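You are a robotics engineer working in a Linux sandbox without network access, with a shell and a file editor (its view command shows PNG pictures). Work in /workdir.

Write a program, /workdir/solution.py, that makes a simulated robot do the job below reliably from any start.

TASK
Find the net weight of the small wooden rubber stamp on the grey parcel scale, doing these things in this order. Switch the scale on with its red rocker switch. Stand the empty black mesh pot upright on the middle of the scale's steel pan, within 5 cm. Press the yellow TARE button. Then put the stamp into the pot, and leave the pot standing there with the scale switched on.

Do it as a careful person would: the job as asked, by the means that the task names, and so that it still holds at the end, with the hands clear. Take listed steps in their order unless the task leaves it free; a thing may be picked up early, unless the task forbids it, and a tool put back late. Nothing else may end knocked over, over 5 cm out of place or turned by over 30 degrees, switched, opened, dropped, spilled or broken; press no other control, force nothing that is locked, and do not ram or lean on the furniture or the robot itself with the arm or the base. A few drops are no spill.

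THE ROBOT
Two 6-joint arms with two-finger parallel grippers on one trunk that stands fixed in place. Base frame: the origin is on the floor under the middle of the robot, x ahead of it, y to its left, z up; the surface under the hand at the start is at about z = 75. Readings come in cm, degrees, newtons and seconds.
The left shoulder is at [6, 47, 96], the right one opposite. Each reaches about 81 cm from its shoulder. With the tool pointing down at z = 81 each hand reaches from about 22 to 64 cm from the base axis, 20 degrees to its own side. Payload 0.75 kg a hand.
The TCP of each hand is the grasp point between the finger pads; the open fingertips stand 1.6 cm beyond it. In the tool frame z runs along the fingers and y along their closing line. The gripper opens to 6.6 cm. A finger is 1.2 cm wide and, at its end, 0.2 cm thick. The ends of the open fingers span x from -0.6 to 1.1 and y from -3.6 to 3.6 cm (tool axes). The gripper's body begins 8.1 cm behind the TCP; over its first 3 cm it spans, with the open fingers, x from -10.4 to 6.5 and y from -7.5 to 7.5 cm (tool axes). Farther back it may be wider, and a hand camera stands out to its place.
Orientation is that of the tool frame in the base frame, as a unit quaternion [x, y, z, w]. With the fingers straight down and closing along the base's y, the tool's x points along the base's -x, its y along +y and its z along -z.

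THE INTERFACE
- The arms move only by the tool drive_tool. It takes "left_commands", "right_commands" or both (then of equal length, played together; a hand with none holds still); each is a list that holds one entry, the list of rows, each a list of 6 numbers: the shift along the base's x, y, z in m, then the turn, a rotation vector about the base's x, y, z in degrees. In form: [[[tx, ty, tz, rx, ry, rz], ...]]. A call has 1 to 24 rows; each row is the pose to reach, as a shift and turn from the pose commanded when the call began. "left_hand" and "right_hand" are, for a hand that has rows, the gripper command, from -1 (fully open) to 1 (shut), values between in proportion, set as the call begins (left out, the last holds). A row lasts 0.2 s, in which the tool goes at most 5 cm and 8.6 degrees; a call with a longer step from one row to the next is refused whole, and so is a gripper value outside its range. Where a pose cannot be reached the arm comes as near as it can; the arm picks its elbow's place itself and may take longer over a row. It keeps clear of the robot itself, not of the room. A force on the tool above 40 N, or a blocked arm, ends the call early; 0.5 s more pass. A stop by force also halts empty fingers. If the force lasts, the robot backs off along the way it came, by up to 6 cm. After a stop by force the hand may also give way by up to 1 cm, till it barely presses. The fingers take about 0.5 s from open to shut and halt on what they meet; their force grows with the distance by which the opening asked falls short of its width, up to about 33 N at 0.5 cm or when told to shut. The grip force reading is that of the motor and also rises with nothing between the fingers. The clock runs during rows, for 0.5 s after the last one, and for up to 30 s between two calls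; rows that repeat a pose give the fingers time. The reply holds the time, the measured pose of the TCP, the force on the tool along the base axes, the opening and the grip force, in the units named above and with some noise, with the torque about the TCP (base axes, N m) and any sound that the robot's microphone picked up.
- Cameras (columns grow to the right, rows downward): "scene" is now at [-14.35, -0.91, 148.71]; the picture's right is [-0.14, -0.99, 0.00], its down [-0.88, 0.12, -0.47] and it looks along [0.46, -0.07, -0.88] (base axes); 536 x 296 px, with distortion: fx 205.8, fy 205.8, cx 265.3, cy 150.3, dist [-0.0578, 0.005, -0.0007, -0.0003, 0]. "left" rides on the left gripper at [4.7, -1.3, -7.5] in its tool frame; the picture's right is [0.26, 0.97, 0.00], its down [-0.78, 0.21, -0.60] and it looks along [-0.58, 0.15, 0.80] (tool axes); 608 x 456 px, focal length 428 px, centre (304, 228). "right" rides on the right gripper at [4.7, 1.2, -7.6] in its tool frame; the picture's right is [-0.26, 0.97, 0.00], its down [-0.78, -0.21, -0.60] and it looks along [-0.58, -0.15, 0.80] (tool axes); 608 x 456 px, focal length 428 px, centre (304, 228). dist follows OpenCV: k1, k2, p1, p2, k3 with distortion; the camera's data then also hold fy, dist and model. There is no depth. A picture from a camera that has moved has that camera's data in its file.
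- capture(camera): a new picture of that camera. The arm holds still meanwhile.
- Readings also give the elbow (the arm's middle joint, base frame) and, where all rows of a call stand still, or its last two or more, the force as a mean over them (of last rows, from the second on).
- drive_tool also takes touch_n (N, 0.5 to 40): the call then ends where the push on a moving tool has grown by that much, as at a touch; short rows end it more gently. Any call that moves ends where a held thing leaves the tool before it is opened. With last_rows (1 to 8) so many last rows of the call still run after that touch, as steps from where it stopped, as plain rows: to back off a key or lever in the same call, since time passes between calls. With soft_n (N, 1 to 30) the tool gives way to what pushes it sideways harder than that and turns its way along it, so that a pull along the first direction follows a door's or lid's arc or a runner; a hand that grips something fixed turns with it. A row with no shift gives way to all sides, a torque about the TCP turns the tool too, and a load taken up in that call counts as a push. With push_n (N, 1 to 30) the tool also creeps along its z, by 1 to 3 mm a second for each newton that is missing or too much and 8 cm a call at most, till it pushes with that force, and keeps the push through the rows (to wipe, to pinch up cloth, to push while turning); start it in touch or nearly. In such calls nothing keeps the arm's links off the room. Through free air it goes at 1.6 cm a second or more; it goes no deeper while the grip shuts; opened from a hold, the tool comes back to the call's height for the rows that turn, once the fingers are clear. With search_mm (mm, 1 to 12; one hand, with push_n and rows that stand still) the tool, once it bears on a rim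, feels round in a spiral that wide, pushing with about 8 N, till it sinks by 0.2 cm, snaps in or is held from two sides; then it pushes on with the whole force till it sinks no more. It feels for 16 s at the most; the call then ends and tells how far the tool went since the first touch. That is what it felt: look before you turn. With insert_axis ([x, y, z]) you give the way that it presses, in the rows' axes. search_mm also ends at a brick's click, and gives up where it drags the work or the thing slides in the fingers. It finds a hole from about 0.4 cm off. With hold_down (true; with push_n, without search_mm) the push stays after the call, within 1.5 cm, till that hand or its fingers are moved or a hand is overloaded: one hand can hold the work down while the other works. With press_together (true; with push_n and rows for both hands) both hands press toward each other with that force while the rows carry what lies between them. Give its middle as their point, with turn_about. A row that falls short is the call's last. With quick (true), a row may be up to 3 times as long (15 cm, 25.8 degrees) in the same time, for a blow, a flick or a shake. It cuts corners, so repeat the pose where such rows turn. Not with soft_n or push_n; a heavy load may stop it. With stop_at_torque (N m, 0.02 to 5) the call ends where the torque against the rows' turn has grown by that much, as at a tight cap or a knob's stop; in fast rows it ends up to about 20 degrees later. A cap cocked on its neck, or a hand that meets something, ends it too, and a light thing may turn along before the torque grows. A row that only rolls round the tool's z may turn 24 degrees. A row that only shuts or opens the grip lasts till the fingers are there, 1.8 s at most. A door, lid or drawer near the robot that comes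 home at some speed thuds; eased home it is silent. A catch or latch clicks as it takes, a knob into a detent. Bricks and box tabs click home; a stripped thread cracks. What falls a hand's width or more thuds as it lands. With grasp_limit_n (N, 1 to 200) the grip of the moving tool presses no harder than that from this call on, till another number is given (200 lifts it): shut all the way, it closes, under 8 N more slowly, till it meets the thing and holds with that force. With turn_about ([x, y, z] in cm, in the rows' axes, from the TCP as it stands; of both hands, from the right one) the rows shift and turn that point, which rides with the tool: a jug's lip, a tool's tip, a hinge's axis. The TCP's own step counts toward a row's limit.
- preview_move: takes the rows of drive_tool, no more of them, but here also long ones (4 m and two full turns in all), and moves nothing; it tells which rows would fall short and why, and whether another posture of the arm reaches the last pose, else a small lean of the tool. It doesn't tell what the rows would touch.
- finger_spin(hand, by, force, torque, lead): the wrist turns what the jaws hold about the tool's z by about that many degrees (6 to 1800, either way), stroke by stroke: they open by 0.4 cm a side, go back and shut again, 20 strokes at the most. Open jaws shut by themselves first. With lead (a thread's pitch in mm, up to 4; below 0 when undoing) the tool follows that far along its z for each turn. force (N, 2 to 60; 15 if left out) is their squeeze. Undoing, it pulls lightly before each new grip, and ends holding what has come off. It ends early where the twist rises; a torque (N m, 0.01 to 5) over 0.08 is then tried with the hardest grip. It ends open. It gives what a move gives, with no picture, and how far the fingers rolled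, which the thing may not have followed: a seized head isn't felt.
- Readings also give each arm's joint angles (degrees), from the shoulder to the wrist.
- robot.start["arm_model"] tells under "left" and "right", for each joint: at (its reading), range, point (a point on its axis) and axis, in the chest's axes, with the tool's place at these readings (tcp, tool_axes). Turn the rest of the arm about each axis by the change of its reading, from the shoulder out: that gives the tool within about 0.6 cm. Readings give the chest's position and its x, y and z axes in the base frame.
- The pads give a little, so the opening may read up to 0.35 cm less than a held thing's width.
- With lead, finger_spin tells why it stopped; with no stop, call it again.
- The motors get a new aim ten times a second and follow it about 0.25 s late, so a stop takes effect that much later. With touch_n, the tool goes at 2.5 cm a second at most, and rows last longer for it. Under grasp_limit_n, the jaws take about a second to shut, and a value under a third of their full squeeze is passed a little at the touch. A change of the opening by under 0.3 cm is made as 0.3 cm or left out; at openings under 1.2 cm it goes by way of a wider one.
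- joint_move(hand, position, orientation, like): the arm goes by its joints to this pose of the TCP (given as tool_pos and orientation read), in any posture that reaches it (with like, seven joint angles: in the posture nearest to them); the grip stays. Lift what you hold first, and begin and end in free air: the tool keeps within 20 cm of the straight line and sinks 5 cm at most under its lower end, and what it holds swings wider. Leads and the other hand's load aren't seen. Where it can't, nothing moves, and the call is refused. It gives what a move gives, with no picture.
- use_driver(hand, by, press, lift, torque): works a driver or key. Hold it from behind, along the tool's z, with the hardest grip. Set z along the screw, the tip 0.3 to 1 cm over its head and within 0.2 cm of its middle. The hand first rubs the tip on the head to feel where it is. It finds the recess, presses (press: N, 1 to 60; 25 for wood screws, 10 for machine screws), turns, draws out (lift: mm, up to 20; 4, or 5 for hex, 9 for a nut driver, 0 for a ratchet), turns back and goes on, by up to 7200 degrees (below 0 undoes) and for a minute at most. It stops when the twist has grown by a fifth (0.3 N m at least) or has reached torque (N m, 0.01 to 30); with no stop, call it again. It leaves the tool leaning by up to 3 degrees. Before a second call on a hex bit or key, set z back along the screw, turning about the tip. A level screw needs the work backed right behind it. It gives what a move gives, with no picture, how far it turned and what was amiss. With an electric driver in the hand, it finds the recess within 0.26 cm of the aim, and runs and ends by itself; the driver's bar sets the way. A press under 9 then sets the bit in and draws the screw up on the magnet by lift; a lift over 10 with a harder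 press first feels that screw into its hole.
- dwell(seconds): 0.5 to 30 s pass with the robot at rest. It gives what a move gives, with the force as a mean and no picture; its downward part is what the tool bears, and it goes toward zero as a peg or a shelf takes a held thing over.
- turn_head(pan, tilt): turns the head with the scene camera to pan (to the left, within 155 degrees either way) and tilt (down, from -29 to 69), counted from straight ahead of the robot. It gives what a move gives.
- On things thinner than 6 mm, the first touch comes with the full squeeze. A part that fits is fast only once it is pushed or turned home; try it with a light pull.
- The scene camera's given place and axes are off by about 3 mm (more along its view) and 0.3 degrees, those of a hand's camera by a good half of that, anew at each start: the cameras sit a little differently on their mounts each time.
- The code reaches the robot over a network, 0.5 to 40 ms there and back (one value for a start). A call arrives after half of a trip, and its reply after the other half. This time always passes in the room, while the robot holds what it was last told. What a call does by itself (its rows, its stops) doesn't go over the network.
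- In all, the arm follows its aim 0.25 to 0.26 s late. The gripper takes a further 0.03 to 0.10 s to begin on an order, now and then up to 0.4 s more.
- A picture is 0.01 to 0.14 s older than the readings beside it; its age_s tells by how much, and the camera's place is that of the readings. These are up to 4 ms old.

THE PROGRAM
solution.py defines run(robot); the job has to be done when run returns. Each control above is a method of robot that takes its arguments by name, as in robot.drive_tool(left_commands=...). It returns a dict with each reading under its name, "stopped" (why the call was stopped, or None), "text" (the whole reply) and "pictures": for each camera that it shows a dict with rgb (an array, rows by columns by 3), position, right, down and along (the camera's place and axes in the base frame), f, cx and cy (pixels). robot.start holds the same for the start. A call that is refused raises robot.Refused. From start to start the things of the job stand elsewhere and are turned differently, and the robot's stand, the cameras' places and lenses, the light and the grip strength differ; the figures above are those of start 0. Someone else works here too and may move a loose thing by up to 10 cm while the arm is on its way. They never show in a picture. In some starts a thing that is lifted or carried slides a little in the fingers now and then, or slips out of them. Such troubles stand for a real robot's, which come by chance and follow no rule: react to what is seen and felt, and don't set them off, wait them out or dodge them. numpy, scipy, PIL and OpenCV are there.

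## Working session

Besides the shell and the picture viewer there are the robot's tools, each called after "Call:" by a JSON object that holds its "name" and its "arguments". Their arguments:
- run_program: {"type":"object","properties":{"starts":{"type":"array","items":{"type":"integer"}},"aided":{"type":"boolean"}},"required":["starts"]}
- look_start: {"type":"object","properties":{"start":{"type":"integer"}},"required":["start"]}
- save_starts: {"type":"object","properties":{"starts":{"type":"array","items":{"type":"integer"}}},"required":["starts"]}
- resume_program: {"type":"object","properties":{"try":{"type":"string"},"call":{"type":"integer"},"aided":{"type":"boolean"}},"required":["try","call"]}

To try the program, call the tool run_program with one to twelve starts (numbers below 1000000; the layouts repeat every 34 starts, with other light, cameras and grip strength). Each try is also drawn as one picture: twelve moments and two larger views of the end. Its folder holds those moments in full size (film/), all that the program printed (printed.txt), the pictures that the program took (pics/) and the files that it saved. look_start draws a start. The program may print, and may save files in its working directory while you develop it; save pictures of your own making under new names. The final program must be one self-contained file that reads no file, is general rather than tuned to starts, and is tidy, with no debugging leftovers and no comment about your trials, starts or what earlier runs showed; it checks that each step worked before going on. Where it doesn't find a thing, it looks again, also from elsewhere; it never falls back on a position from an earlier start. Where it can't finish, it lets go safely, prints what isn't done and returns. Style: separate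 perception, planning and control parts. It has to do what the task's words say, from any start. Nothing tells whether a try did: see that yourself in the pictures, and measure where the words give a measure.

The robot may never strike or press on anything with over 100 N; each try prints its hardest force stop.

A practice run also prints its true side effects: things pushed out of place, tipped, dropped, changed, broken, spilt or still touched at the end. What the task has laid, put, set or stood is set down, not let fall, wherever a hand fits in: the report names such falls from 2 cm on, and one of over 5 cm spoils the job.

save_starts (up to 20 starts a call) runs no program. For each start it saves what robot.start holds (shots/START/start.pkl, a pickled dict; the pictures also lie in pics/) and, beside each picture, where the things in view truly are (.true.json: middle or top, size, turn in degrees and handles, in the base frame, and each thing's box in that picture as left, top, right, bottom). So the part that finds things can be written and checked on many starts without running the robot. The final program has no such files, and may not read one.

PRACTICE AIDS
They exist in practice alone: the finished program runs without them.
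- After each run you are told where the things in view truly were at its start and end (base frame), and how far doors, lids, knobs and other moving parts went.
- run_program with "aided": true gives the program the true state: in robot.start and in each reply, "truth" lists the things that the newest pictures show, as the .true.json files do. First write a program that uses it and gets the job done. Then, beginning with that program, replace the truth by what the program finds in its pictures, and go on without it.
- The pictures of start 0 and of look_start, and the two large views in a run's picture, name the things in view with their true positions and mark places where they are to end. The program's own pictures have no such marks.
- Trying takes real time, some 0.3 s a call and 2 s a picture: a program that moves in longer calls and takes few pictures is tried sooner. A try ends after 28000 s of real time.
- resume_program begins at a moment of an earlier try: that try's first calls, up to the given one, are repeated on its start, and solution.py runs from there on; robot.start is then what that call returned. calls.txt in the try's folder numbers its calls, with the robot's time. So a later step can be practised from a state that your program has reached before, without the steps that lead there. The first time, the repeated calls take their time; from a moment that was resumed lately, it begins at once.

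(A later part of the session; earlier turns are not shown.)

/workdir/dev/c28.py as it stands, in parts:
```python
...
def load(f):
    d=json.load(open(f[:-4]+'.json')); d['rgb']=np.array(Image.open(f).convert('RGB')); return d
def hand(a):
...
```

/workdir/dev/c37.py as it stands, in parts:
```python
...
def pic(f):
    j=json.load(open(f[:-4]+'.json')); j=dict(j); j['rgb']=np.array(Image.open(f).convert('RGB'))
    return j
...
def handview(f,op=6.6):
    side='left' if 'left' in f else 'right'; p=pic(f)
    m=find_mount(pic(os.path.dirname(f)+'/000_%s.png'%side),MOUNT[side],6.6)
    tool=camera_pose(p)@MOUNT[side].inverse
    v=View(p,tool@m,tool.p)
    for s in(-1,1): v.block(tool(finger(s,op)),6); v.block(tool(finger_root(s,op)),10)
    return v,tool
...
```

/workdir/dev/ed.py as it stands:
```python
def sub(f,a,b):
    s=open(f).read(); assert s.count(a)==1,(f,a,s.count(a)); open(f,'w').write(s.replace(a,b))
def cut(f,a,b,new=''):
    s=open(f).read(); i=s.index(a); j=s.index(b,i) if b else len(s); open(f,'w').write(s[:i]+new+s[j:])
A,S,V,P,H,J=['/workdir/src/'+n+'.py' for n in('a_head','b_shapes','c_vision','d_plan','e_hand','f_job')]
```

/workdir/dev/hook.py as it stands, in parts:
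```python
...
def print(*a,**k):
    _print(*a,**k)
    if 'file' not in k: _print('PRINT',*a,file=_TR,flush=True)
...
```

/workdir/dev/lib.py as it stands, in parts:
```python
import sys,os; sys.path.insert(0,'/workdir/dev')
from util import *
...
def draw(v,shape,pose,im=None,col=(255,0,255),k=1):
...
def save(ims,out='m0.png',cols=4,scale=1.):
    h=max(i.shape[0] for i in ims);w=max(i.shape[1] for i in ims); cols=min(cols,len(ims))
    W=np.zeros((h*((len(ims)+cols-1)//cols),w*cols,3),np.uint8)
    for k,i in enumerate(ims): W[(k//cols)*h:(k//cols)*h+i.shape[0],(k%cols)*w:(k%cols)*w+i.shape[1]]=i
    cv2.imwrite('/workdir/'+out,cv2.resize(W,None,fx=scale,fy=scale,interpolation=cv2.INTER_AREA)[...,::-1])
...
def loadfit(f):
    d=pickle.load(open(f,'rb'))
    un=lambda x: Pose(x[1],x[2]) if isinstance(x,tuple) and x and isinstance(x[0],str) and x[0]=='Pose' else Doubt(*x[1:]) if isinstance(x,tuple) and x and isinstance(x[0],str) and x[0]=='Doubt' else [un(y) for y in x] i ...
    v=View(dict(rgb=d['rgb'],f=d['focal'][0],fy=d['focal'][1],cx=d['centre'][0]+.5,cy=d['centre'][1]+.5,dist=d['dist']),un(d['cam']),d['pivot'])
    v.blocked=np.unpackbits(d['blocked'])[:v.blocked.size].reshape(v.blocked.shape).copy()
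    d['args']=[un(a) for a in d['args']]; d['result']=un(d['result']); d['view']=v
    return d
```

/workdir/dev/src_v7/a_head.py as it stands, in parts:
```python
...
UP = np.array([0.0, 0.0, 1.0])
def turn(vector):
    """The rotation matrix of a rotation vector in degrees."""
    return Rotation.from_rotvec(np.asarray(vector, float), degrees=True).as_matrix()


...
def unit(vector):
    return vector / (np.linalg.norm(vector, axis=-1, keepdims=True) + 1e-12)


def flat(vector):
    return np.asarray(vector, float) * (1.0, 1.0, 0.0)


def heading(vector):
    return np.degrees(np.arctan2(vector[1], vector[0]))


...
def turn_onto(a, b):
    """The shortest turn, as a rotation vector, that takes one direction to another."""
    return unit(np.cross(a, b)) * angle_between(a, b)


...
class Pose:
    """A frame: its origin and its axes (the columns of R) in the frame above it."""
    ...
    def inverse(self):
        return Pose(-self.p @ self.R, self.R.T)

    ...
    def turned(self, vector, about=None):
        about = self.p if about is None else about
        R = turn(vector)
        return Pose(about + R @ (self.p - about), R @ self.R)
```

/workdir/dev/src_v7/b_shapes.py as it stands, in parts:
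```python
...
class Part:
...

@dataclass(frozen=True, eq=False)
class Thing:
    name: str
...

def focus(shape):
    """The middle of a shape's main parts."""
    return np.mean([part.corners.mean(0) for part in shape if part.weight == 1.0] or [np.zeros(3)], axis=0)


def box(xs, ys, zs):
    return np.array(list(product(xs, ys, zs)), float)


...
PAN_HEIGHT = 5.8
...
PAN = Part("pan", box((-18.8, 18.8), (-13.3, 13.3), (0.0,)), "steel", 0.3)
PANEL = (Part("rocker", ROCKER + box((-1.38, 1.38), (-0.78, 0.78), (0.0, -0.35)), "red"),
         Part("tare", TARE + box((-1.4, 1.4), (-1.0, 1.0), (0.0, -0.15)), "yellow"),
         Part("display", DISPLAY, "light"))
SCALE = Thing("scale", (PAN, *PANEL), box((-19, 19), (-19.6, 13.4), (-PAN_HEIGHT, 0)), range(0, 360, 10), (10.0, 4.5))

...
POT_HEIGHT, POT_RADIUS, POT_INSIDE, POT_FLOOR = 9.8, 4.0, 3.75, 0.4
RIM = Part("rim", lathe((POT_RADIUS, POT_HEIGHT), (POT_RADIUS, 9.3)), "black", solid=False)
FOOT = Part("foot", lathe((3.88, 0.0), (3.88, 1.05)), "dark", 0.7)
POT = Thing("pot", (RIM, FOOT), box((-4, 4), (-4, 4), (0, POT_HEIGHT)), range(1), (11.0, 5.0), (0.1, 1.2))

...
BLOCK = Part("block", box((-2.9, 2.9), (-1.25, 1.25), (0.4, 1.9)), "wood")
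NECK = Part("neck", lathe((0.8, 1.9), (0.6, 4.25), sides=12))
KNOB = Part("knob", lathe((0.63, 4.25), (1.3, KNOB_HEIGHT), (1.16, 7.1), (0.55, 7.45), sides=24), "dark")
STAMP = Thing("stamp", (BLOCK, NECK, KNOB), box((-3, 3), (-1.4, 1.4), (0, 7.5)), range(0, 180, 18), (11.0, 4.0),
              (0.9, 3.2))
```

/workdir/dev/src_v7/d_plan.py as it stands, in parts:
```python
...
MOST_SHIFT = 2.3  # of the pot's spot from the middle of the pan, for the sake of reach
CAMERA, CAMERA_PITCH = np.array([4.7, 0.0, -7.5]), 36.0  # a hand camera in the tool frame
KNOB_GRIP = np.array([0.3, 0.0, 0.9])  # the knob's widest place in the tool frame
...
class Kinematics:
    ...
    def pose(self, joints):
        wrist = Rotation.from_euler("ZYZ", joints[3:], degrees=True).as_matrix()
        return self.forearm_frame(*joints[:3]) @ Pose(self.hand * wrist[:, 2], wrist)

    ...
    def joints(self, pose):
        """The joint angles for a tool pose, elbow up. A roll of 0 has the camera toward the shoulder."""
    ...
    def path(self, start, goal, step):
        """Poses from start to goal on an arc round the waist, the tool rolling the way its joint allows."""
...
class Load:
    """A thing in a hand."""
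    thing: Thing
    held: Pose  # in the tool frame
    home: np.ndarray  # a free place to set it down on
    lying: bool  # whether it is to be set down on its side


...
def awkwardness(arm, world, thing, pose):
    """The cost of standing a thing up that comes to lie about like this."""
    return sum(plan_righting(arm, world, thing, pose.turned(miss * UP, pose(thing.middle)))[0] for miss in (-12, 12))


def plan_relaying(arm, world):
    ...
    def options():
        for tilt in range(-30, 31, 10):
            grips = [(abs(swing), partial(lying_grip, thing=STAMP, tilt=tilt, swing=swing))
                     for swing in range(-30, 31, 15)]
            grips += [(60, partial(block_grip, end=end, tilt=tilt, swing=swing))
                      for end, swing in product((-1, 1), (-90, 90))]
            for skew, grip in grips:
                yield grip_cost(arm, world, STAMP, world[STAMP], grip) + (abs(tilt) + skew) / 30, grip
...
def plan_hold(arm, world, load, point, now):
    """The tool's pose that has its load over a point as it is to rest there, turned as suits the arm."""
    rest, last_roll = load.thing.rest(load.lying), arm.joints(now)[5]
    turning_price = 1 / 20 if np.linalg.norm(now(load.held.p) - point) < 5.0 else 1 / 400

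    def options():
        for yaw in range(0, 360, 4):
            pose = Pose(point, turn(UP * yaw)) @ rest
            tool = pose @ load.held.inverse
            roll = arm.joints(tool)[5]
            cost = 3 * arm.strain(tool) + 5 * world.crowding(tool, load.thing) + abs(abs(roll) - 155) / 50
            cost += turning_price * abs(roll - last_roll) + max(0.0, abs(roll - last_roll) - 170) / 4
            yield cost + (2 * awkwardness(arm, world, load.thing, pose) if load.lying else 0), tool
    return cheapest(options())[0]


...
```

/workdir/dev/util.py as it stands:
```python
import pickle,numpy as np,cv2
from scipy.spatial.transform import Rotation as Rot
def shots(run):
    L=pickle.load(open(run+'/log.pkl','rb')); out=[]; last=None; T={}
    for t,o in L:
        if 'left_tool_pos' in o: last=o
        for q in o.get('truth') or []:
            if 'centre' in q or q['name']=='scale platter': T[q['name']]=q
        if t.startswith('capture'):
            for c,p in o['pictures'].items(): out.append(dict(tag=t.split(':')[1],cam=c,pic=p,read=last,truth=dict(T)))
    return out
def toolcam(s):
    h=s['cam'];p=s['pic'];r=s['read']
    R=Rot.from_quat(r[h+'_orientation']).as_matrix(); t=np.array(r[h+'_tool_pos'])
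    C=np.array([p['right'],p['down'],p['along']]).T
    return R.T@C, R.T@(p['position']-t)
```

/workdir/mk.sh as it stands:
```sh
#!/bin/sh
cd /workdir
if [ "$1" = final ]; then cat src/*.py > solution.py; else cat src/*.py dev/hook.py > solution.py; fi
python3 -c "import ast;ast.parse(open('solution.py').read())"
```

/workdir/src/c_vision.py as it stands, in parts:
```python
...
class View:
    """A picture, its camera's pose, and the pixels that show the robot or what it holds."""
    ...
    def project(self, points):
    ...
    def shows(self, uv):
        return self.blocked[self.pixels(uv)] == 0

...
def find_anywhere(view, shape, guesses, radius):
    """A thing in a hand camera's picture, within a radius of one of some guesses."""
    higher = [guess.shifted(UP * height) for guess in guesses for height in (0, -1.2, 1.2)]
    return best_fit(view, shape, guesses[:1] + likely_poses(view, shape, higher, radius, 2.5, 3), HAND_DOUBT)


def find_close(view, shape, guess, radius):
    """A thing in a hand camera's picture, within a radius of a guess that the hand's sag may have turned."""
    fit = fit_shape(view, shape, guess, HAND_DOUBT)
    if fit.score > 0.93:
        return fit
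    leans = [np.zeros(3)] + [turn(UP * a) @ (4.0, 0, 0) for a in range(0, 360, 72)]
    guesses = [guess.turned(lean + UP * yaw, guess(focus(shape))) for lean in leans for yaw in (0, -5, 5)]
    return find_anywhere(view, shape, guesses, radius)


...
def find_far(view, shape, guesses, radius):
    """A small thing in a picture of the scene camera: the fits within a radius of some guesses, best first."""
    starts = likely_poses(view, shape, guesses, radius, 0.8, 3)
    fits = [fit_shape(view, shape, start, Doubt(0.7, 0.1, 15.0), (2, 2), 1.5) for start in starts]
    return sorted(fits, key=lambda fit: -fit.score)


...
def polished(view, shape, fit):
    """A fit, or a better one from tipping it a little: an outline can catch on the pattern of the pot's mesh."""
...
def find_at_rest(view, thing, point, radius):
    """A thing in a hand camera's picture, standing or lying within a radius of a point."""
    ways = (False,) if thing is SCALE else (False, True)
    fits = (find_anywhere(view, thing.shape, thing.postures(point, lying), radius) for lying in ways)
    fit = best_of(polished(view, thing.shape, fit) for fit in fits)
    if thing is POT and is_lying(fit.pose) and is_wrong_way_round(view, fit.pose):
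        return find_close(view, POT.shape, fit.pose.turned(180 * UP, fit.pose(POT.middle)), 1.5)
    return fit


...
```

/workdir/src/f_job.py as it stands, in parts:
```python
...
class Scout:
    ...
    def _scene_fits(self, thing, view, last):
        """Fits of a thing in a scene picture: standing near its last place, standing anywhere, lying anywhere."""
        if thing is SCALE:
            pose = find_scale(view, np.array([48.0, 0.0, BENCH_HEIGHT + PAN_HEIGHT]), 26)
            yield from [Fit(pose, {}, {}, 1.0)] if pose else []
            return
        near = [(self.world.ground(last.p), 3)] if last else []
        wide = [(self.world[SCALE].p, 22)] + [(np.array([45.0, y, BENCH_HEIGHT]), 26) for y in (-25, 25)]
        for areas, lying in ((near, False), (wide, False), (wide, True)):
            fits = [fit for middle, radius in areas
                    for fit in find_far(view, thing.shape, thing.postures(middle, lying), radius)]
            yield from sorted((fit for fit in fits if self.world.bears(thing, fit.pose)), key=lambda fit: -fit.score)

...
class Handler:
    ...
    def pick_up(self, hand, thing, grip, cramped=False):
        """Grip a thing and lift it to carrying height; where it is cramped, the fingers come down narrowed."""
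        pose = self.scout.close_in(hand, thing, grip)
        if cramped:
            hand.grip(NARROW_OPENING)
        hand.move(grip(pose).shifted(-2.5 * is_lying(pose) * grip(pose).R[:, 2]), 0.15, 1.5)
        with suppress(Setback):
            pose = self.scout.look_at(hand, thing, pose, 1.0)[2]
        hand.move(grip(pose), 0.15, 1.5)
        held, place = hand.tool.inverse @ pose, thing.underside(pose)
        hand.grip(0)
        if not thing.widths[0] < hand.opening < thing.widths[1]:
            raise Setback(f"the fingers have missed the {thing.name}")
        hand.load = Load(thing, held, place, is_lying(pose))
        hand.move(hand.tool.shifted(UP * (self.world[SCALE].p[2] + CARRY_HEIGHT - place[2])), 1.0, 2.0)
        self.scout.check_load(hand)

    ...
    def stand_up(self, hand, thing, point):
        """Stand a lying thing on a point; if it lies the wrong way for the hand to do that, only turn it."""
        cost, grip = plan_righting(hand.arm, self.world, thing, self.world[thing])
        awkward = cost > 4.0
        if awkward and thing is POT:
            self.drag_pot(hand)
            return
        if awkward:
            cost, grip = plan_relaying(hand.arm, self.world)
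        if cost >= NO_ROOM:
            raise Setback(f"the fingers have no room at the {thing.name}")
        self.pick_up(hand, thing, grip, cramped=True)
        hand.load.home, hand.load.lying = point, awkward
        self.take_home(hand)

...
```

View /workdir/runs/050_start319/pics/212_left.png

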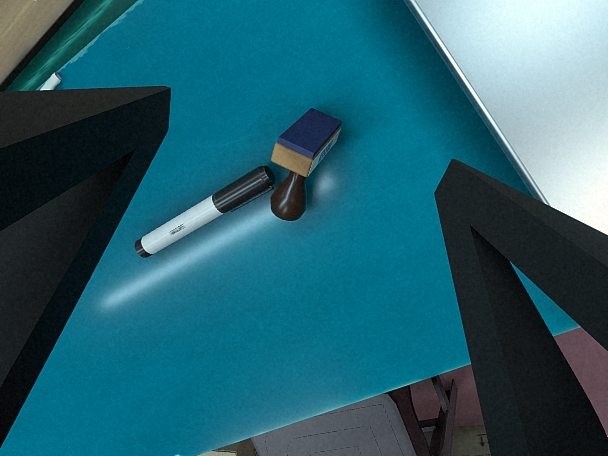

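```bash
cd /workdir && cat dev/lib.py && cp -r src dev/src_v3 && cat > dev/e60.py <<'EOF'
import sys; sys.path.insert(0,'/workdir/dev')
from ed import *
cut(S,"@dataclass(frozen=True, eq=False)\nclass Thing:","def focus(shape):",'''# The ways in which a thing can rest, as turns from upright. A stamp is propped on one end of its block and its knob.
STANDING, LYING, PROPPED = (0, 0, 0), (90, 0, 0), (0, 109, 0)


@dataclass(frozen=True, eq=False)
class Thing:
    name: str
    shape: tuple
    bounds: np.ndarray
    ways: tuple
    yaws: range  # the turns about the vertical in which it looks different when it stands
    looks: tuple  # the heights over its contact from which a hand looks at it
    widths: tuple = None  # the least and the greatest opening of fingers that hold it

    @property
    def middle(self):
        return self.bounds.mean(0)

    def rest(self, way):
        """The thing at rest on level ground, with its middle over the origin."""
        axes = turn(way)
        corners = np.vstack([part.corners for part in self.shape]) if way == PROPPED else self.bounds
        return Pose(-flat(axes @ self.middle) - UP * (corners @ axes[2]).min(), axes)

    def postures(self, point, way=STANDING):
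        """The thing in its different turns, at rest on a point."""
        yaws = self.yaws if way == STANDING else range(0, 360, 12)
        return [Pose(point, turn(UP * yaw)) @ self.rest(way) for yaw in yaws]

    def way(self, pose):
        """The way of resting that is nearest to a pose."""
        return max(self.ways, key=lambda way: turn(way)[2] @ pose.R[2])

    def underside(self, pose):
        """The point on which the thing rests in a pose."""
        return pose(self.rest(self.way(pose)).inverse.p)

    def levelling(self, pose):
        """The turn that brings the thing from a tilted pose to rest."""
        return turn_onto(pose.R @ turn(self.way(pose))[2], UP)


def is_lying(pose):
    return pose.lean > 45


''')
sub(S,'''SCALE = Thing("scale", (PAN, *PANEL), box((-19, 19), (-19.6, 13.4), (-PAN_HEIGHT, 0)), range(0, 360, 10), (10.0, 4.5))''',
'''SCALE = Thing("scale", (PAN, *PANEL), box((-19, 19), (-19.6, 13.4), (-PAN_HEIGHT, 0)), (STANDING,),
              range(0, 360, 10), (10.0, 4.5))''')
sub(S,'''POT = Thing("pot", (RIM, FOOT), box((-4, 4), (-4, 4), (0, POT_HEIGHT)), range(1), (11.0, 5.0), (0.1, 1.2))''',
'''POT = Thing("pot", (RIM, FOOT), box((-4, 4), (-4, 4), (0, POT_HEIGHT)), (STANDING, LYING),
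            range(1), (11.0, 5.0), (0.1, 1.2))''')
sub(S,'''STAMP = Thing("stamp", (BLOCK, NECK, KNOB), box((-3, 3), (-1.4, 1.4), (0, 7.5)), range(0, 180, 18), (11.0, 4.0),
              (0.9, 3.2))''',
'''STAMP = Thing("stamp", (BLOCK, NECK, KNOB), box((-3, 3), (-1.4, 1.4), (0, 7.5)), (STANDING, LYING, PROPPED),
              range(0, 180, 18), (11.0, 4.0), (0.9, 3.2))''')
sub(V,'''    ways = (False,) if thing is SCALE else (False, True)
    fits = (find_anywhere(view, thing.shape, thing.postures(point, lying), radius) for lying in ways)
''','''    fits = (find_anywhere(view, thing.shape, thing.postures(point, way), radius) for way in thing.ways)
''')
sub(V,'''standing or lying within a radius of a point."""''','''resting in one of its ways within a radius of a point."""''')
sub(P,"    lying: bool  # whether it is to be set down on its side","    way: tuple  # in which it is to rest there")
sub(P,"load.thing.rest(load.lying)","load.thing.rest(load.way)")
sub(P,"(2 * awkwardness(arm, world, load.thing, pose) if load.lying else 0)","(2 * awkwardness(arm, world, load.thing, pose) if is_lying(pose) else 0)")
sub(J,'''        for areas, lying in ((near, False), (wide, False), (wide, True)):
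            fits = [fit for middle, radius in areas
                    for fit in find_far(view, thing.shape, thing.postures(middle, lying), radius)]''',
'''        for areas, way in [(near, STANDING), *product([wide], thing.ways)]:
            fits = [fit for middle, radius in areas
                    for fit in find_far(view, thing.shape, thing.postures(middle, way), radius)]''')
sub(J,'''"""Fits of a thing in a scene picture: standing near its last place, standing anywhere, lying anywhere."""''',
'''"""Fits of a thing in a scene picture: standing near its last place, then anywhere in each of its ways."""''')
sub(J,"Load(thing, held, place, is_lying(pose))","Load(thing, held, place, thing.way(pose))")
sub(J,"        hand.load.home, hand.load.lying = point, awkward\n","        hand.load.home, hand.load.way = point, hand.load.way if awkward else STANDING\n")
EOF
python3 dev/e60.py && ./mk.sh final && grep -n "lying" src/*.py | grep -v is_lying | cut -c1-170; ls runs/050_start319/; grep -i -A3 "stamp" runs/050_start319/*.txt | grep -i "end\|true" | head
```

```text
import sys,os; sys.path.insert(0,'/workdir/dev')
from util import *
import glob as _g
exec(compile(''.join(open(f).read() for f in sorted(_g.glob('/workdir/src/*.py'))),'src','exec'))
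np.set_printoptions(precision=2,suppress=True,linewidth=200)
def toolpose(s):
    h=s['cam'];r=s['read']; return Pose(np.array(r[h+'_tool_pos']),Rot.from_quat(r[h+'_orientation']).as_matrix())
def hview(s,mask=True):
    T=toolpose(s); v=View(s['pic'],pivot=T.p); op=s['read'][s['cam']+'_opening']
    if mask:
        for sg in(-1,1): v.block(T(finger(sg,op)),12); v.block(T(finger_root(sg,op)),12)
    return v
def truepose(T,name):
    if name=='scale': t=T['scale platter']; return Pose(np.array(t['top']),turn(UP*t['yaw']))
    t=T['pen pot' if name=='pot' else 'rubber stamp']; return Pose(np.array(t['centre'][:2]+[t['foot_top_z'][0]]),turn(UP*t['yaw']))
def draw(v,shape,pose,im=None,col=(255,0,255),k=1):
    if im is None:
        im=v.rgb.astype(np.uint8).copy(); im[v.blocked>0]=im[v.blocked>0]//2+np.uint8([50,0,0])
        if k!=1: im=cv2.resize(im,None,fx=k,fy=k,interpolation=cv2.INTER_CUBIC)
    for part,P,N in outline(v,shape,pose,5):
        for u,n in zip(v.project(pose(P)),N):
            u=(u+.5)*k-.5
            if abs(u).max()<5000: cv2.circle(im,tuple(np.round(u).astype(int)),1,col,-1)
    return im
def save(ims,out='m0.png',cols=4,scale=1.):
    h=max(i.shape[0] for i in ims);w=max(i.shape[1] for i in ims); cols=min(cols,len(ims))
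    W=np.zeros((h*((len(ims)+cols-1)//cols),w*cols,3),np.uint8)
    for k,i in enumerate(ims): W[(k//cols)*h:(k//cols)*h+i.shape[0],(k%cols)*w:(k%cols)*w+i.shape[1]]=i
    cv2.imwrite('/workdir/'+out,cv2.resize(W,None,fx=scale,fy=scale,interpolation=cv2.INTER_AREA)[...,::-1])
def startshots(s):
    import json
    d=pickle.load(open(f'/workdir/shots/{s}/start.pkl','rb')); T={}
    for c in ['scene','left','right']:
        for t in json.load(open(f'/workdir/shots/{s}/pics/000_{c}.true.json'))['things']:
            if 'centre' in t or t['name']=='scale platter': T[t['name']]=t
    return {c:dict(cam=c,pic=d['pictures'][c],read=d,truth=T,tag='start') for c in d['pictures']}
def loadfit(f):
    d=pickle.load(open(f,'rb'))
    un=lambda x: Pose(x[1],x[2]) if isinstance(x,tuple) and x and isinstance(x[0],str) and x[0]=='Pose' else Doubt(*x[1:]) if isinstance(x,tuple) and x and isinstance(x[0],str) and x[0]=='Doubt' else [un(y) for y in x] if isinstance(x,list) else x
    v=View(dict(rgb=d['rgb'],f=d['focal'][0],fy=d['focal'][1],cx=d['centre'][0]+.5,cy=d['centre'][1]+.5,dist=d['dist']),un(d['cam']),d['pivot'])
    v.blocked=np.unpackbits(d['blocked'])[:v.blocked.size].reshape(v.blocked.shape).copy()
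    d['args']=[un(a) for a in d['args']]; d['result']=un(d['result']); d['view']=v
    return d
src/c_vision.py:287:    """Whether a lying pot's pose has the mouth at the darker end, where the foot is."""
src/d_plan.py:253:def lying_grip(pose, thing, tilt, wall=0, swing=0):
src/d_plan.py:254:    """The tool's pose at a lying thing's knob or mouth, the fingers leaning toward its foot."""
src/d_plan.py:260:    """The tool's pose at one end of a lying stamp's block."""
src/d_plan.py:266:    """The open fingertips astride a lying pot, which is too wide for them to lift."""
src/d_plan.py:271:    """The tool's pose for a look from a height over its contact; drawn back and tipped to see all of a lying thing."""
src/d_plan.py:281:    """The cost of looking at a lying thing with open fingers and coming down on it with narrowed ones."""
src/d_plan.py:291:    """The cost and the best of the grips on a lying thing that slant enough for it to be stood up."""
src/d_plan.py:294:            grip = partial(lying_grip, thing=thing, tilt=tilt, wall=wall)
src/d_plan.py:308:            grips = [(abs(swing), partial(lying_grip, thing=STAMP, tilt=tilt, swing=swing))
src/d_plan.py:318:    """A grip on the lying pot's back, a shift away from the scale, and a turn after which it can be stood up."""
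src/f_job.py:26:        """Look with the head; what it leaves in doubt, or shows lying, is looked at with a hand."""
src/f_job.py:233:        """Stand a lying thing on a point; if it lies the wrong way for the hand to do that, only turn it."""
calls.txt
film
film.png
pics
printed.txt
solution.py
```

```bash
cd /workdir && cat > dev/c50.py <<'EOF'
from c37 import *
import glob,time
pt=np.array([44,46,75.])
RUB=Part("rubber", box((-2.8, 2.8), (-1.15, 1.15), (0.0, 0.4)))
ims=[]
for f in sorted(glob.glob('/workdir/runs/050_start319/pics/*_left.png')):
    n=int(os.path.basename(f)[:3])
    if not 200<n<290: continue
    v,tool=handview(f)
    if not v.shows(v.project(pt+2*UP)[None])[0] or v.camera.inverse(pt)[2]<5: continue
    out=[]
    for way in STAMP.ways:
        g=polished(v,STAMP.shape,find_anywhere(v,STAMP.shape,STAMP.postures(pt+[2,-2,0],way),15.))
        out.append(g)
        print(n,way,'%.2f'%g.score,STAMP.underside(g.pose),'lev %.1f'%np.linalg.norm(STAMP.levelling(g.pose)),'hd %.0f'%heading(g.pose.R[:,2]),{k:round(float(x),2) for k,x in g.support.items()})
    c=v.project(pt+2*UP).astype(int); im=draw(v,STAMP.shape,out[2].pose,k=3); im=cv2.copyMakeBorder(im,240,240,240,240,0)
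    ims.append(im[3*c[1]:3*c[1]+480,3*c[0]:3*c[0]+480])
for n in (202,206,208,210):
    v=View(pic('/workdir/runs/050_start319/pics/%d_scene.png'%n))
    for way in STAMP.ways:
        fs=[f for y in(-25,25) for f in find_far(v,STAMP.shape,STAMP.postures(np.array([45.,y,75]),way),26)]
        print(n,way,[('%.2f'%f.score,STAMP.underside(f.pose)[:2].round(0).tolist()) for f in sorted(fs,key=lambda f:-f.score)[:3]])
save(ims,'m0.png',4,.7)
EOF
cd dev && python3 c50.py
```

```text
204 (0, 0, 0) 0.40 [37.97 41.01 73.48] lev 3.8 hd 6 {'block': 0.17, 'knob': 0.62}
204 (90, 0, 0) 0.49 [38.91 43.32 73.95] lev 0.5 hd 117 {'block': 0.21, 'knob': 0.77}
204 (0, 109, 0) 0.87 [39.48 43.36 74.61] lev 1.3 hd 133 {'block': 0.74, 'knob': 1.0}
212 (0, 0, 0) 0.45 [42.07 44.5  73.75] lev 3.0 hd 112 {'block': 0.13, 'knob': 0.76}
212 (90, 0, 0) 0.42 [43.7  44.85 74.88] lev 2.1 hd 149 {'block': 0.14, 'knob': 0.69}
212 (0, 109, 0) 0.92 [43.34 44.01 75.78] lev 4.3 hd 134 {'block': 0.83, 'knob': 1.0}
219 (0, 0, 0) 0.52 [42.14 42.05 75.88] lev 2.9 hd 170 {'block': 0.71, 'knob': 0.32}
219 (90, 0, 0) 0.47 [39.7  42.77 74.01] lev 0.6 hd 117 {'block': 0.24, 'knob': 0.7}
219 (0, 109, 0) 0.89 [40.28 42.91 74.54] lev 4.1 hd 134 {'block': 0.78, 'knob': 1.0}
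229 (0, 0, 0) 0.52 [42.53 44.72 71.88] lev 4.6 hd 111 {'block': 0.37, 'knob': 0.67}
229 (90, 0, 0) 0.45 [43.41 44.26 73.89] lev 0.2 hd 137 {'block': 0.02, 'knob': 0.88}
229 (0, 109, 0) 0.99 [43.72 43.64 75.77] lev 4.8 hd 134 {'block': 0.98, 'knob': 1.0}
250 (0, 0, 0) 0.40 [37.94 40.9  73.69] lev 5.0 hd -18 {'block': 0.17, 'knob': 0.62}
250 (90, 0, 0) 0.53 [39.05 41.64 75.44] lev 0.5 hd 114 {'block': 0.27, 'knob': 0.78}
250 (0, 109, 0) 0.88 [39.48 43.45 74.37] lev 2.1 hd 134 {'block': 0.77, 'knob': 1.0}
258 (0, 0, 0) 0.45 [43.3  45.49 75.7 ] lev 0.6 hd -3 {'block': 0.3, 'knob': 0.59}
258 (90, 0, 0) 0.49 [43.47 44.32 75.18] lev 4.1 hd 138 {'block': 0.04, 'knob': 0.93}
258 (0, 109, 0) 0.90 [43.34 44.05 75.75] lev 4.3 hd 134 {'block': 0.81, 'knob': 1.0}
267 (0, 0, 0) 0.54 [42.11 42.31 75.93] lev 2.4 hd -173 {'block': 0.71, 'knob': 0.36}
267 (90, 0, 0) 0.46 [39.93 41.5  75.68] lev 0.5 hd 114 {'block': 0.22, 'knob': 0.7}
267 (0, 109, 0) 0.90 [40.22 43.25 74.26] lev 4.1 hd 135 {'block': 0.81, 'knob': 1.0}
276 (0, 0, 0) 0.54 [42.4  44.75 71.69] lev 4.3 hd 103 {'block': 0.33, 'knob': 0.74}
276 (90, 0, 0) 0.43 [44.85 43.9  76.3 ] lev 0.4 hd -66 {'block': 0.24, 'knob': 0.62}
276 (0, 109, 0) 0.99 [43.71 43.61 75.79] lev 4.8 hd 134 {'block': 0.98, 'knob': 1.0}
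202 (0, 0, 0) [('0.55', [64.0, -29.0]), ('0.51', [31.0, -2.0]), ('0.47', [64.0, -27.0])]
202 (90, 0, 0) [('0.70', [45.0, 47.0]), ('0.69', [29.0, -1.0]), ('0.65', [45.0, 46.0])]
202 (0, 109, 0) [('0.74', [44.0, 49.0]), ('0.72', [45.0, 46.0]), ('0.51', [32.0, -0.0])]
206 (0, 0, 0) [('0.55', [64.0, -29.0]), ('0.51', [31.0, -2.0]), ('0.47', [65.0, -44.0])]
206 (90, 0, 0) [('0.74', [45.0, 47.0]), ('0.65', [45.0, 46.0]), ('0.56', [32.0, -2.0])]
206 (0, 109, 0) [('0.74', [44.0, 49.0]), ('0.72', [45.0, 46.0]), ('0.53', [32.0, -0.0])]
208 (0, 0, 0) [('0.57', [64.0, -28.0]), ('0.53', [40.0, 45.0]), ('0.48', [64.0, -27.0])]
208 (90, 0, 0) [('0.81', [46.0, 47.0]), ('0.77', [45.0, 46.0]), ('0.53', [32.0, -2.0])]
208 (0, 109, 0) [('0.79', [44.0, 50.0]), ('0.72', [45.0, 46.0]), ('0.53', [33.0, -2.0])]
210 (0, 0, 0) [('0.60', [41.0, 48.0]), ('0.50', [30.0, -2.0]), ('0.49', [65.0, -44.0])]
210 (90, 0, 0) [('0.75', [45.0, 46.0]), ('0.69', [45.0, 47.0]), ('0.65', [46.0, 49.0])]
210 (0, 109, 0) [('0.79', [44.0, 49.0]), ('0.73', [44.0, 45.0]), ('0.53', [32.0, -2.0])]
```

```bash
cd /workdir && cat > dev/e61.py <<'EOF'
import sys; sys.path.insert(0,'/workdir/dev')
from ed import *
sub(P,'''    """The tool's pose that has its load over a point as it is to rest there, turned as suits the arm."""
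    rest, last_roll = load.thing.rest(load.way), arm.joints(now)[5]
''','''    """The tool's pose that has its load over a point as it is to rest there, turned as suits the arm.

    Where the fingers would slant too much for that, the load leans a little and settles when it is let go."""
    rest, last_roll = load.thing.rest(load.way), arm.joints(now)[5]
    slant = turn_onto((rest @ load.held.inverse).R[:, 2], -UP)
    rest = rest.turned(unit(slant) * max(0.0, np.linalg.norm(slant) - MOST_SLANT), np.zeros(3))
''')
sub(P,'''CAMERA, CAMERA_PITCH =''','''MOST_SLANT = 57.0  # of the fingers that set a thing down; beyond it the gripper's body comes too near the ground
CAMERA, CAMERA_PITCH =''')
sub(P,'''                      for end, swing in product((-1, 1), (-90, 90))]''','''                      for end, swing in product((-1, 1), (-90, 90)) if STAMP.way(world[STAMP]) == LYING]''')
EOF
python3 dev/e61.py && ./mk.sh && cat > dev/c51.py <<'EOF'
from lib import *
import glob,random
from multiprocessing import Pool
def work(f):
    d=loadfit(f)
    if d['fn'] not in('find_close','find_anywhere') or d['score']<.75 or d['dist'] is not None: return None
    v=d['view']; r=d['result']
    if STAMP.underside(r)[2]>78 or np.linalg.norm(v.camera.p-r.p)<22: return None
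    pt=flat(STAMP.underside(r))+[2,-2,75]
    sc=[polished(v,STAMP.shape,find_anywhere(v,STAMP.shape,STAMP.postures(pt,w),15.)).score for w in STAMP.ways]
    return f,STAMP.ways.index(STAMP.way(r)),d['score'],sc
fs=glob.glob('/workdir/runs/*/fit*_knob.pkl'); print(len(fs))
ly=[];st=[]
for f in fs:
    d=pickle.load(open(f,'rb'))
    if d['fn'] in('find_close','find_anywhere') and d['score']>.75 and d['dist'] is None and np.linalg.norm(d['cam'][1]-d['result'][1])>22:
        (ly if d['result'][2][2,2]<.7 else st).append(f)
random.seed(1); random.shuffle(ly); random.shuffle(st); print(len(ly),len(st))
with Pool(os.cpu_count()) as p: R=[r for r in p.map(work,ly[:50]+st[:50]) if r]
for w in(0,1):
    a=np.array([r[3] for r in R if r[1]==w]); print(w,len(a),'median',np.median(a,0),'max propped',a[:,2].max(),'wins',np.bincount(a.argmax(1),minlength=3))
for r in R:
    if r[3][2]>r[3][r[1]]-.08: print(r[0][14:],r[1],'%.2f'%r[2],np.array(r[3]))
EOF
cd dev && time python3 c51.py
```

```text
703
2 76
0 49 median [0.87 0.29 0.38] max propped 0.6127899877899877 wins [49  0  0]
1 2 median [0.39 0.89 0.4 ] max propped 0.420421511627907 wins [0 2 0]
real	7m32.505s
user	14m4.476s
sys	0m6.847s
```

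Call:
{"name": "resume_program", "arguments": {"try": "050_start319", "call": 172}}

```text
start 319: the program ran to its end; ended at 638 s after 181 calls; force stops 0; side effects: none; picture: runs/051_start319/film.png
truly, at the start (base frame, cm): scale switch middle [28.5, 1.0, 79.5], turned to -8.0 degrees (shut -8.0, open 8.0); pen pot middle [40.0, -18.7, 79.9], turned 36.0 degrees; scale platter top [43.5, 15.3, 80.8], turned -84.0 degrees; tare button middle [27.8, 7.4, 79.5], slid to -0.0 (shut 0.0, open 0.3); rubber stamp middle [51.7, 44.4, 78.7], turned -11.0 degrees; pen pot top [40.0, -18.7, 75.4], turned 36.0 degrees; parcel scale middle [40.5, 15.0, 77.9], turned -84.0 degrees; sleeve snippet middle [60.8, 33.6, 75.1], turned -90.0 degrees; marker pen middle [45.0, 55.0, 75.9], turned -90.0 degrees
truly, at the end (base frame, cm): scale switch middle [28.5, 0.9, 79.5], turned to 8.0 degrees (shut -8.0, open 8.0); pen pot middle [43.5, 15.4, 85.7], turned 80.0 degrees; tare button middle [27.8, 7.4, 79.5], slid to -0.0 (shut 0.0, open 0.3); rubber stamp middle [43.9, 15.2, 84.9], turned 48.0 degrees; pen pot top [43.5, 15.4, 81.2], turned 80.0 degrees; marker pen middle [44.5, 54.9, 75.9], turned -81.0 degrees; parcel scale middle [40.5, 15.0, 77.9], turned -84.0 degrees
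truly, parts that move: scale switch turns from -8 (shut) to 8 (open) degrees: -8 at the start, -8 to 8 on the way, 8 at the end; tare button slides from 0 (shut) to 3 (open) mm: -0 at the start, -0 to 3 on the way, -0 at the end; pressure roller turns from 0 (shut) to 360 (open) degrees: 0 at the start, 0 to 0 on the way, 0 at the end
The stamp's net weight is 35 g.
```

```bash
cd /workdir && grep -v '^ #' runs/051_start319/trace.txt | grep -n 'STAND_UP\|SETBACK\|HELD\|knob\|LOCATED stamp\|scene stamp\|LCD\|LOWER' | cut -c1-170 | head -60; awk '/STAND_UP/{f=1} f&&/^ #/{print; n++} n>42{exit}' runs/051_start319/trace.txt | cut -c1-140
```

```text
11:LCD '0' shown 1.00
22:LCD '0' shown 1.00
26:   scene stamp 0.57 [ 64.25 -28.7   75.  ] 
27:   scene stamp 0.72 [45.47 46.66 74.99] lying
28:   scene stamp 0.67 [44.79 46.   75.01] lying
29:   scene stamp 0.74 [44.62 45.93 75.01] lying
30:   scene stamp 0.73 [43.87 49.39 75.  ] lying
31:   scene stamp 0.59 [ 64.05 -28.42  75.  ] 
32:   scene stamp 0.84 [45.75 46.86 74.99] lying
33:   scene stamp 0.79 [45.33 46.47 75.01] lying
34:   scene stamp 0.69 [45.69 49.2  75.  ] lying
35:   scene stamp 0.72 [44.5  45.62 75.  ] lying
36:   scene stamp 0.69 [43.9 49.5 75. ] lying
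37:   scene stamp 0.71 [45.55 49.13 75.  ] lying
38:   scene stamp 0.70 [45.41 46.61 75.  ] lying
39:   scene stamp 0.68 [44.95 46.14 75.01] lying
40:   scene stamp 0.57 [57.76 -0.14 80.84] lying
41:   scene stamp 0.79 [43.75 49.35 75.  ] lying
42:   scene stamp 0.70 [44.36 45.49 75.  ] lying
44:LOCATED stamp [45.38 44.39 75.45] lean 113 yaw -49 true None None None
45:STAND_UP stamp left cost 0.0 {'tilt': 35, 'wall': 0}
46:fit007_knob find_close #92 score 0.86 block 0.78/1.00 knob 0.95/1.00 p [47.1  43.64 78.84] lean 112.6 
48:fit008_knob find_close #96 score 0.78 block 0.60/1.00 knob 0.95/1.00 p [47.43 44.54 78.74] lean 106.7 
50:fit009_knob find_close #98 score 0.87 block 0.76/1.00 knob 0.97/1.00 p [47.51 44.52 78.79] lean 106.6 
52:fit010_knob find_close #102 score 0.76 block 0.70/1.00 knob 0.82/1.00 p [47.17 44.36 78.74] lean 106.9 
54:fit011_knob find_held #106 score 0.71 block 0.42/0.89 knob 1.00/0.60 p [47.07 44.43 86.4 ] lean 107.6 
55:   HELD [-5.37  0.    2.6 ] moved [ 0.19  0.   -0.09] turned [-1.04 -1.02 -0.27]
56:fit012_knob find_held #110 score 0.75 block 0.76/0.89 knob 0.75/0.70 p [45.32 44.37 77.78] lean 16.9 
57:   HELD [-5.47  0.    2.47] moved [-0.1   0.   -0.13] turned [-0.   -1.18  0.16]
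58:fit013_knob find_held #115 score 0.76 block 0.68/0.88 knob 0.83/0.70 p [45.28 44.36 76.91] lean 17.0 
59:   HELD [-5.48  0.01  2.47] moved [-0.01  0.01 -0.  ] turned [-0.03 -0.05 -0.05]
63:   scene stamp 0.98 [45.87 44.18 75.  ] 
64:LOCATED stamp [45.87 44.18 75.  ] lean 0 yaw 88 true None None None
65:fit014_knob find_close #131 score 0.97 block 0.94/1.00 knob 1.00/1.00 p [45.39 43.28 75.71] lean 3.6 
67:fit015_knob find_close #136 score 0.82 block 0.79/1.00 knob 0.85/1.00 p [45.67 44.36 75.58] lean 1.0 
69:fit016_knob find_close #140 score 0.71 block 0.78/1.00 knob 0.64/1.00 p [45.67 44.36 75.38] lean 0.5 
71:fit017_knob find_held #144 score 0.82 block 0.91/0.67 knob 0.72/0.65 p [45.88 44.38 83.12] lean 0.2 
72:   HELD [-1.06 -0.04  6.86] moved [ 0.02 -0.08 -0.09] turned [-0.07 -0.21  0.04]
73:fit018_knob find_held #148 score 0.80 block 0.92/0.64 knob 0.68/0.65 p [41.17 18.01 92.54] lean 3.0 
74:   HELD [-1.26 -0.29  6.83] moved [-0.19 -0.24 -0.03] turned [ 2.23 -2.19  0.54]
77:fit020_knob find_held #152 score 0.82 block 0.94/0.64 knob 0.69/0.64 p [43.92 15.52 92.19] lean 3.2 
78:   HELD [-1.35 -0.69  6.84] moved [-0.09 -0.4   0.01] turned [ 3.15 -0.41  0.67]
81:fit022_knob find_held #155 score 0.82 block 0.93/0.65 knob 0.71/0.64 p [43.31 15.25 92.12] lean 0.1 
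82:   HELD [-1.33 -0.66  6.87] moved [0.02 0.03 0.04] turned [-0.    0.19  0.03]
87:fit025_knob find_held #160 score 0.75 block 0.94/0.64 knob 0.56/0.64 p [43.27 15.45 89.27] lean 1.3 
88:   HELD [-1.29 -0.76  6.64] moved [ 0.04 -0.11 -0.24] turned [ 1.29 -0.37  0.26]
89:LOWERING gap 0.3 lean 8 tilt 16->9 z 89.29
95:LCD '35' shown 1.00
 #90 t=511.2 l n=17 d=[-3.53 -4.17 -0.44]  -> [39.75, 50.03, 96.52] F [-11.0, -1.3, -3.6] op 6.59 0.0 e103 
 #91 t=512.9 l n=6 d=[-0.23 -0.11 -8.66]  -> [39.89, 49.8, 88.39] F [4.1, -0.8, 6.3] op 6.59 0.1 e111 
 #93 t=515.4 l n=7 d=[-0.82  1.52 -7.35]  -> [39.05, 51.3, 81.23] F [4.3, 0.6, 5.7] op 6.59 0.0 e123 
 #94 t=516.9 l n=5 d=[0.58 0.12 0.61]  -> [39.0, 51.33, 81.19] F [-3.9, -1.2, 0.8] op 6.59 0.1 e123 
 #95 t=518.4 l n=5 d=[0.44 0.09 0.5 ]  -> [39.33, 51.34, 81.32] F [-2.4, 1.5, -3.4] op 6.59 0.1 e123 
 #97 t=520.3 l n=5 d=[-0.07  0.99  0.7 ]  -> [39.16, 52.25, 81.61] F [-2.2, -3.5, -9.7] op 6.59 0.0 e123 
 #99 t=522.0 l n=3 d=[0. 0. 0.] g=-0.15 -> [39.16, 52.31, 81.68] F [-3.8, -1.1, -8.0] op 3.8 0.0 e123 
 #100 t=523.9 l n=7 d=[ 2.51 -2.85 -2.68]  -> [41.87, 49.73, 79.83] F [-9.9, -3.8, 6.1] op 3.8 0.0 e121 
 #101 t=525.5 l n=5 d=[0.52 0.34 1.04]  -> [41.99, 49.74, 79.87] F [-3.1, -0.1, -7.9] op 3.8 0.1 e121 
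 #103 t=527.5 l n=6 d=[ 0.33 -1.28 -3.09]  -> [42.8, 48.61, 77.74] F [-10.5, -1.4, 6.2] op 3.8 0.2 e120 
 #104 t=529.2 l n=3 d=[0. 0. 0.] g=1.00 -> [42.84, 48.6, 77.75] F [-11.3, -2.7, 5.6] op 2.65 21.1 e120 
 #105 t=531.0 l n=6 d=[0.25 0.   8.83]  -> [42.88, 48.58, 85.46] F [0.0, -0.6, -9.5] op 2.65 21.5 e119 
 #107 t=532.9 l n=5 d=[0.02 0.03 6.99]  -> [43.2, 48.72, 92.32] F [0.5, -1.3, -10.6] op 2.65 20.7 e114 
 #108 t=538.0 l n=23 d=[ 2.38 -5.14 -0.79]  -> [45.66, 43.68, 92.53] F [-14.8, -4.8, 0.4] op 2.65 21.0 e90 
 #109 t=540.0 l n=7 d=[-0.53 -0.1  -9.37]  -> [45.38, 43.47, 83.71] F [5.7, 1.9, 4.3] op 2.65 20.9 e94 
 #111 t=541.9 l n=5 d=[-0.15 -0.04 -1.24]  -> [45.26, 43.42, 82.47] F [5.3, 2.9, 5.5] op 2.65 20.9 e96 
 #112 t=543.4 l n=5 d=[0.5  0.14 1.27]  -> [45.26, 43.42, 82.47] F [-2.8, -3.0, -5.0] op 2.65 21.1 e96 
 #113 t=545.0 l n=5 d=[ 0.11 -0.    0.41]  -> [45.16, 43.48, 82.51] F [-3.8, -1.2, -8.8] op 2.65 21.4 e95 
 #114 t=546.5 l n=5 d=[ 0.21 -0.05  0.37]  -> [45.32, 43.44, 82.85] F [-3.0, -1.7, -8.9] op 2.65 21.0 e95 
 #116 t=548.0 l n=3 d=[-0.27 -0.05 -1.44]  -> [45.39, 43.4, 82.82] F [-12.9, -3.0, 4.2] op 2.65 20.8 e95 
 #117 t=549.1 l n=3 d=[-0.04  0.02 -0.25]  -> [45.36, 43.41, 82.5] F [-13.1, -3.2, 4.0] op 2.65 21.3 e95 
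 #118 t=550.3 l n=3 d=[-0.02  0.02 -0.25]  -> [45.41, 43.43, 82.47] F [-15.6, -3.0, 9.3] op 2.65 20.9 e95 
 #119 t=551.4 l n=3 d=[-0.05  0.01 -0.25]  -> [45.55, 43.47, 82.42] F [-13.7, -4.3, 10.5] op 2.62 20.9 e95 
 #120 t=552.5 l n=3 d=[-0.14 -0.02 -0.25]  -> [45.57, 43.46, 82.41] F [-9.3, -2.0, 11.9] op 2.62 20.7 e95 
 #121 t=553.9 l n=3 d=[0. 0. 0.] g=-0.88 -> [45.36, 43.46, 81.93] F [-5.5, -1.8, 4.9] op 6.22 0.1 e95 
 #122 t=555.4 l n=5 d=[0.18 0.03 7.2 ]  -> [45.31, 43.49, 87.76] F [-2.6, -1.8, -9.6] op 6.22 0.0 e95 
 #123 t=556.5 l n=3 d=[0. 0. 0.] g=-1.00 -> [45.29, 43.51, 87.8] F [-3.8, -1.2, -9.8] op 6.59 0.0 e95 
 #124 t=558.2 l n=6 d=[-0.18 -0.02  9.2 ]  -> [45.63, 43.65, 96.76] F [-2.2, -1.8, -9.2] op 6.59 0.1 e90 
 #125 t=561.2 l n=12 d=[-16.72   0.71   7.99]  -> [29.3, 44.31, 106.19] F [12.3, -0.3, 5.0] op 6.59 0.0 e102 
 #129 t=567.1 l n=17 d=[16.55  0.16 -9.72]  -> [44.96, 44.36, 96.23] F [-14.5, 0.8, -2.3] op 6.59 0.0 e95 
 #130 t=568.5 l n=4 d=[ 0.05 -0.12 -3.87]  -> [45.49, 44.35, 92.82] F [5.0, 0.4, 6.5] op 6.59 0.1 e99 
 #132 t=570.5 l n=7 d=[-0.22  0.25 -6.47]  -> [45.21, 44.5, 86.23] F [4.6, -0.2, 5.6] op 6.59 0.1 e104 
 #133 t=572.1 l n=5 d=[ 0.5  -0.19  1.44]  -> [45.25, 44.39, 86.36] F [8.3, 1.5, -6.0] op 6.59 0.1 e104 
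 #134 t=573.6 l n=5 d=[0.16 0.16 0.34]  -> [45.17, 44.47, 86.48] F [-2.7, -0.8, -10.1] op 6.59 0.0 e104 
 #135 t=575.1 l n=5 d=[ 0.25 -0.1   0.23]  -> [45.41, 44.48, 86.73] F [-2.5, -0.8, -9.5] op 6.59 0.1 e103 
 #137 t=577.4 l n=7 d=[-0.62 -0.1  -5.53]  -> [45.5, 44.45, 82.83] F [4.3, 1.1, 6.3] op 6.59 0.1 e105 
 #138 t=579.0 l n=5 d=[ 0.17  0.01 -0.03]  -> [45.2, 44.53, 82.51] F [-13.7, 0.5, 1.3] op 6.59 0.1 e105 
 #139 t=580.5 l n=5 d=[ 0.31 -0.05  0.12]  -> [45.39, 44.4, 82.57] F [-11.0, 0.0, 4.0] op 6.59 0.0 e105 
 #141 t=582.3 l n=5 d=[-0.2   0.09 -0.24]  -> [45.38, 44.5, 82.4] F [-14.3, 0.9, 0.9] op 6.59 0.0 e105 
 #142 t=583.7 l n=3 d=[0. 0. 0.] g=1.00 -> [45.38, 44.47, 82.4] F [-7.3, 0.7, 4.2] op 2.6 21.0 e105 
 #143 t=585.4 l n=6 d=[0.26 0.03 9.15]  -> [45.5, 44.48, 90.05] F [-3.3, 0.1, -10.8] op 2.6 20.6 e100 
 #145 t=589.3 l n=15 d=[-10.2  -22.25  -0.03]  -> [35.66, 22.39, 90.67] F [11.4, -6.5, -1.6] op 2.6 21.3 e104 
 #146 t=591.2 l n=7 d=[-0.05 -0.18  9.3 ]  -> [35.74, 22.04, 99.41] F [-2.0, 2.3, -9.4] op 2.62 20.5 e93 
```

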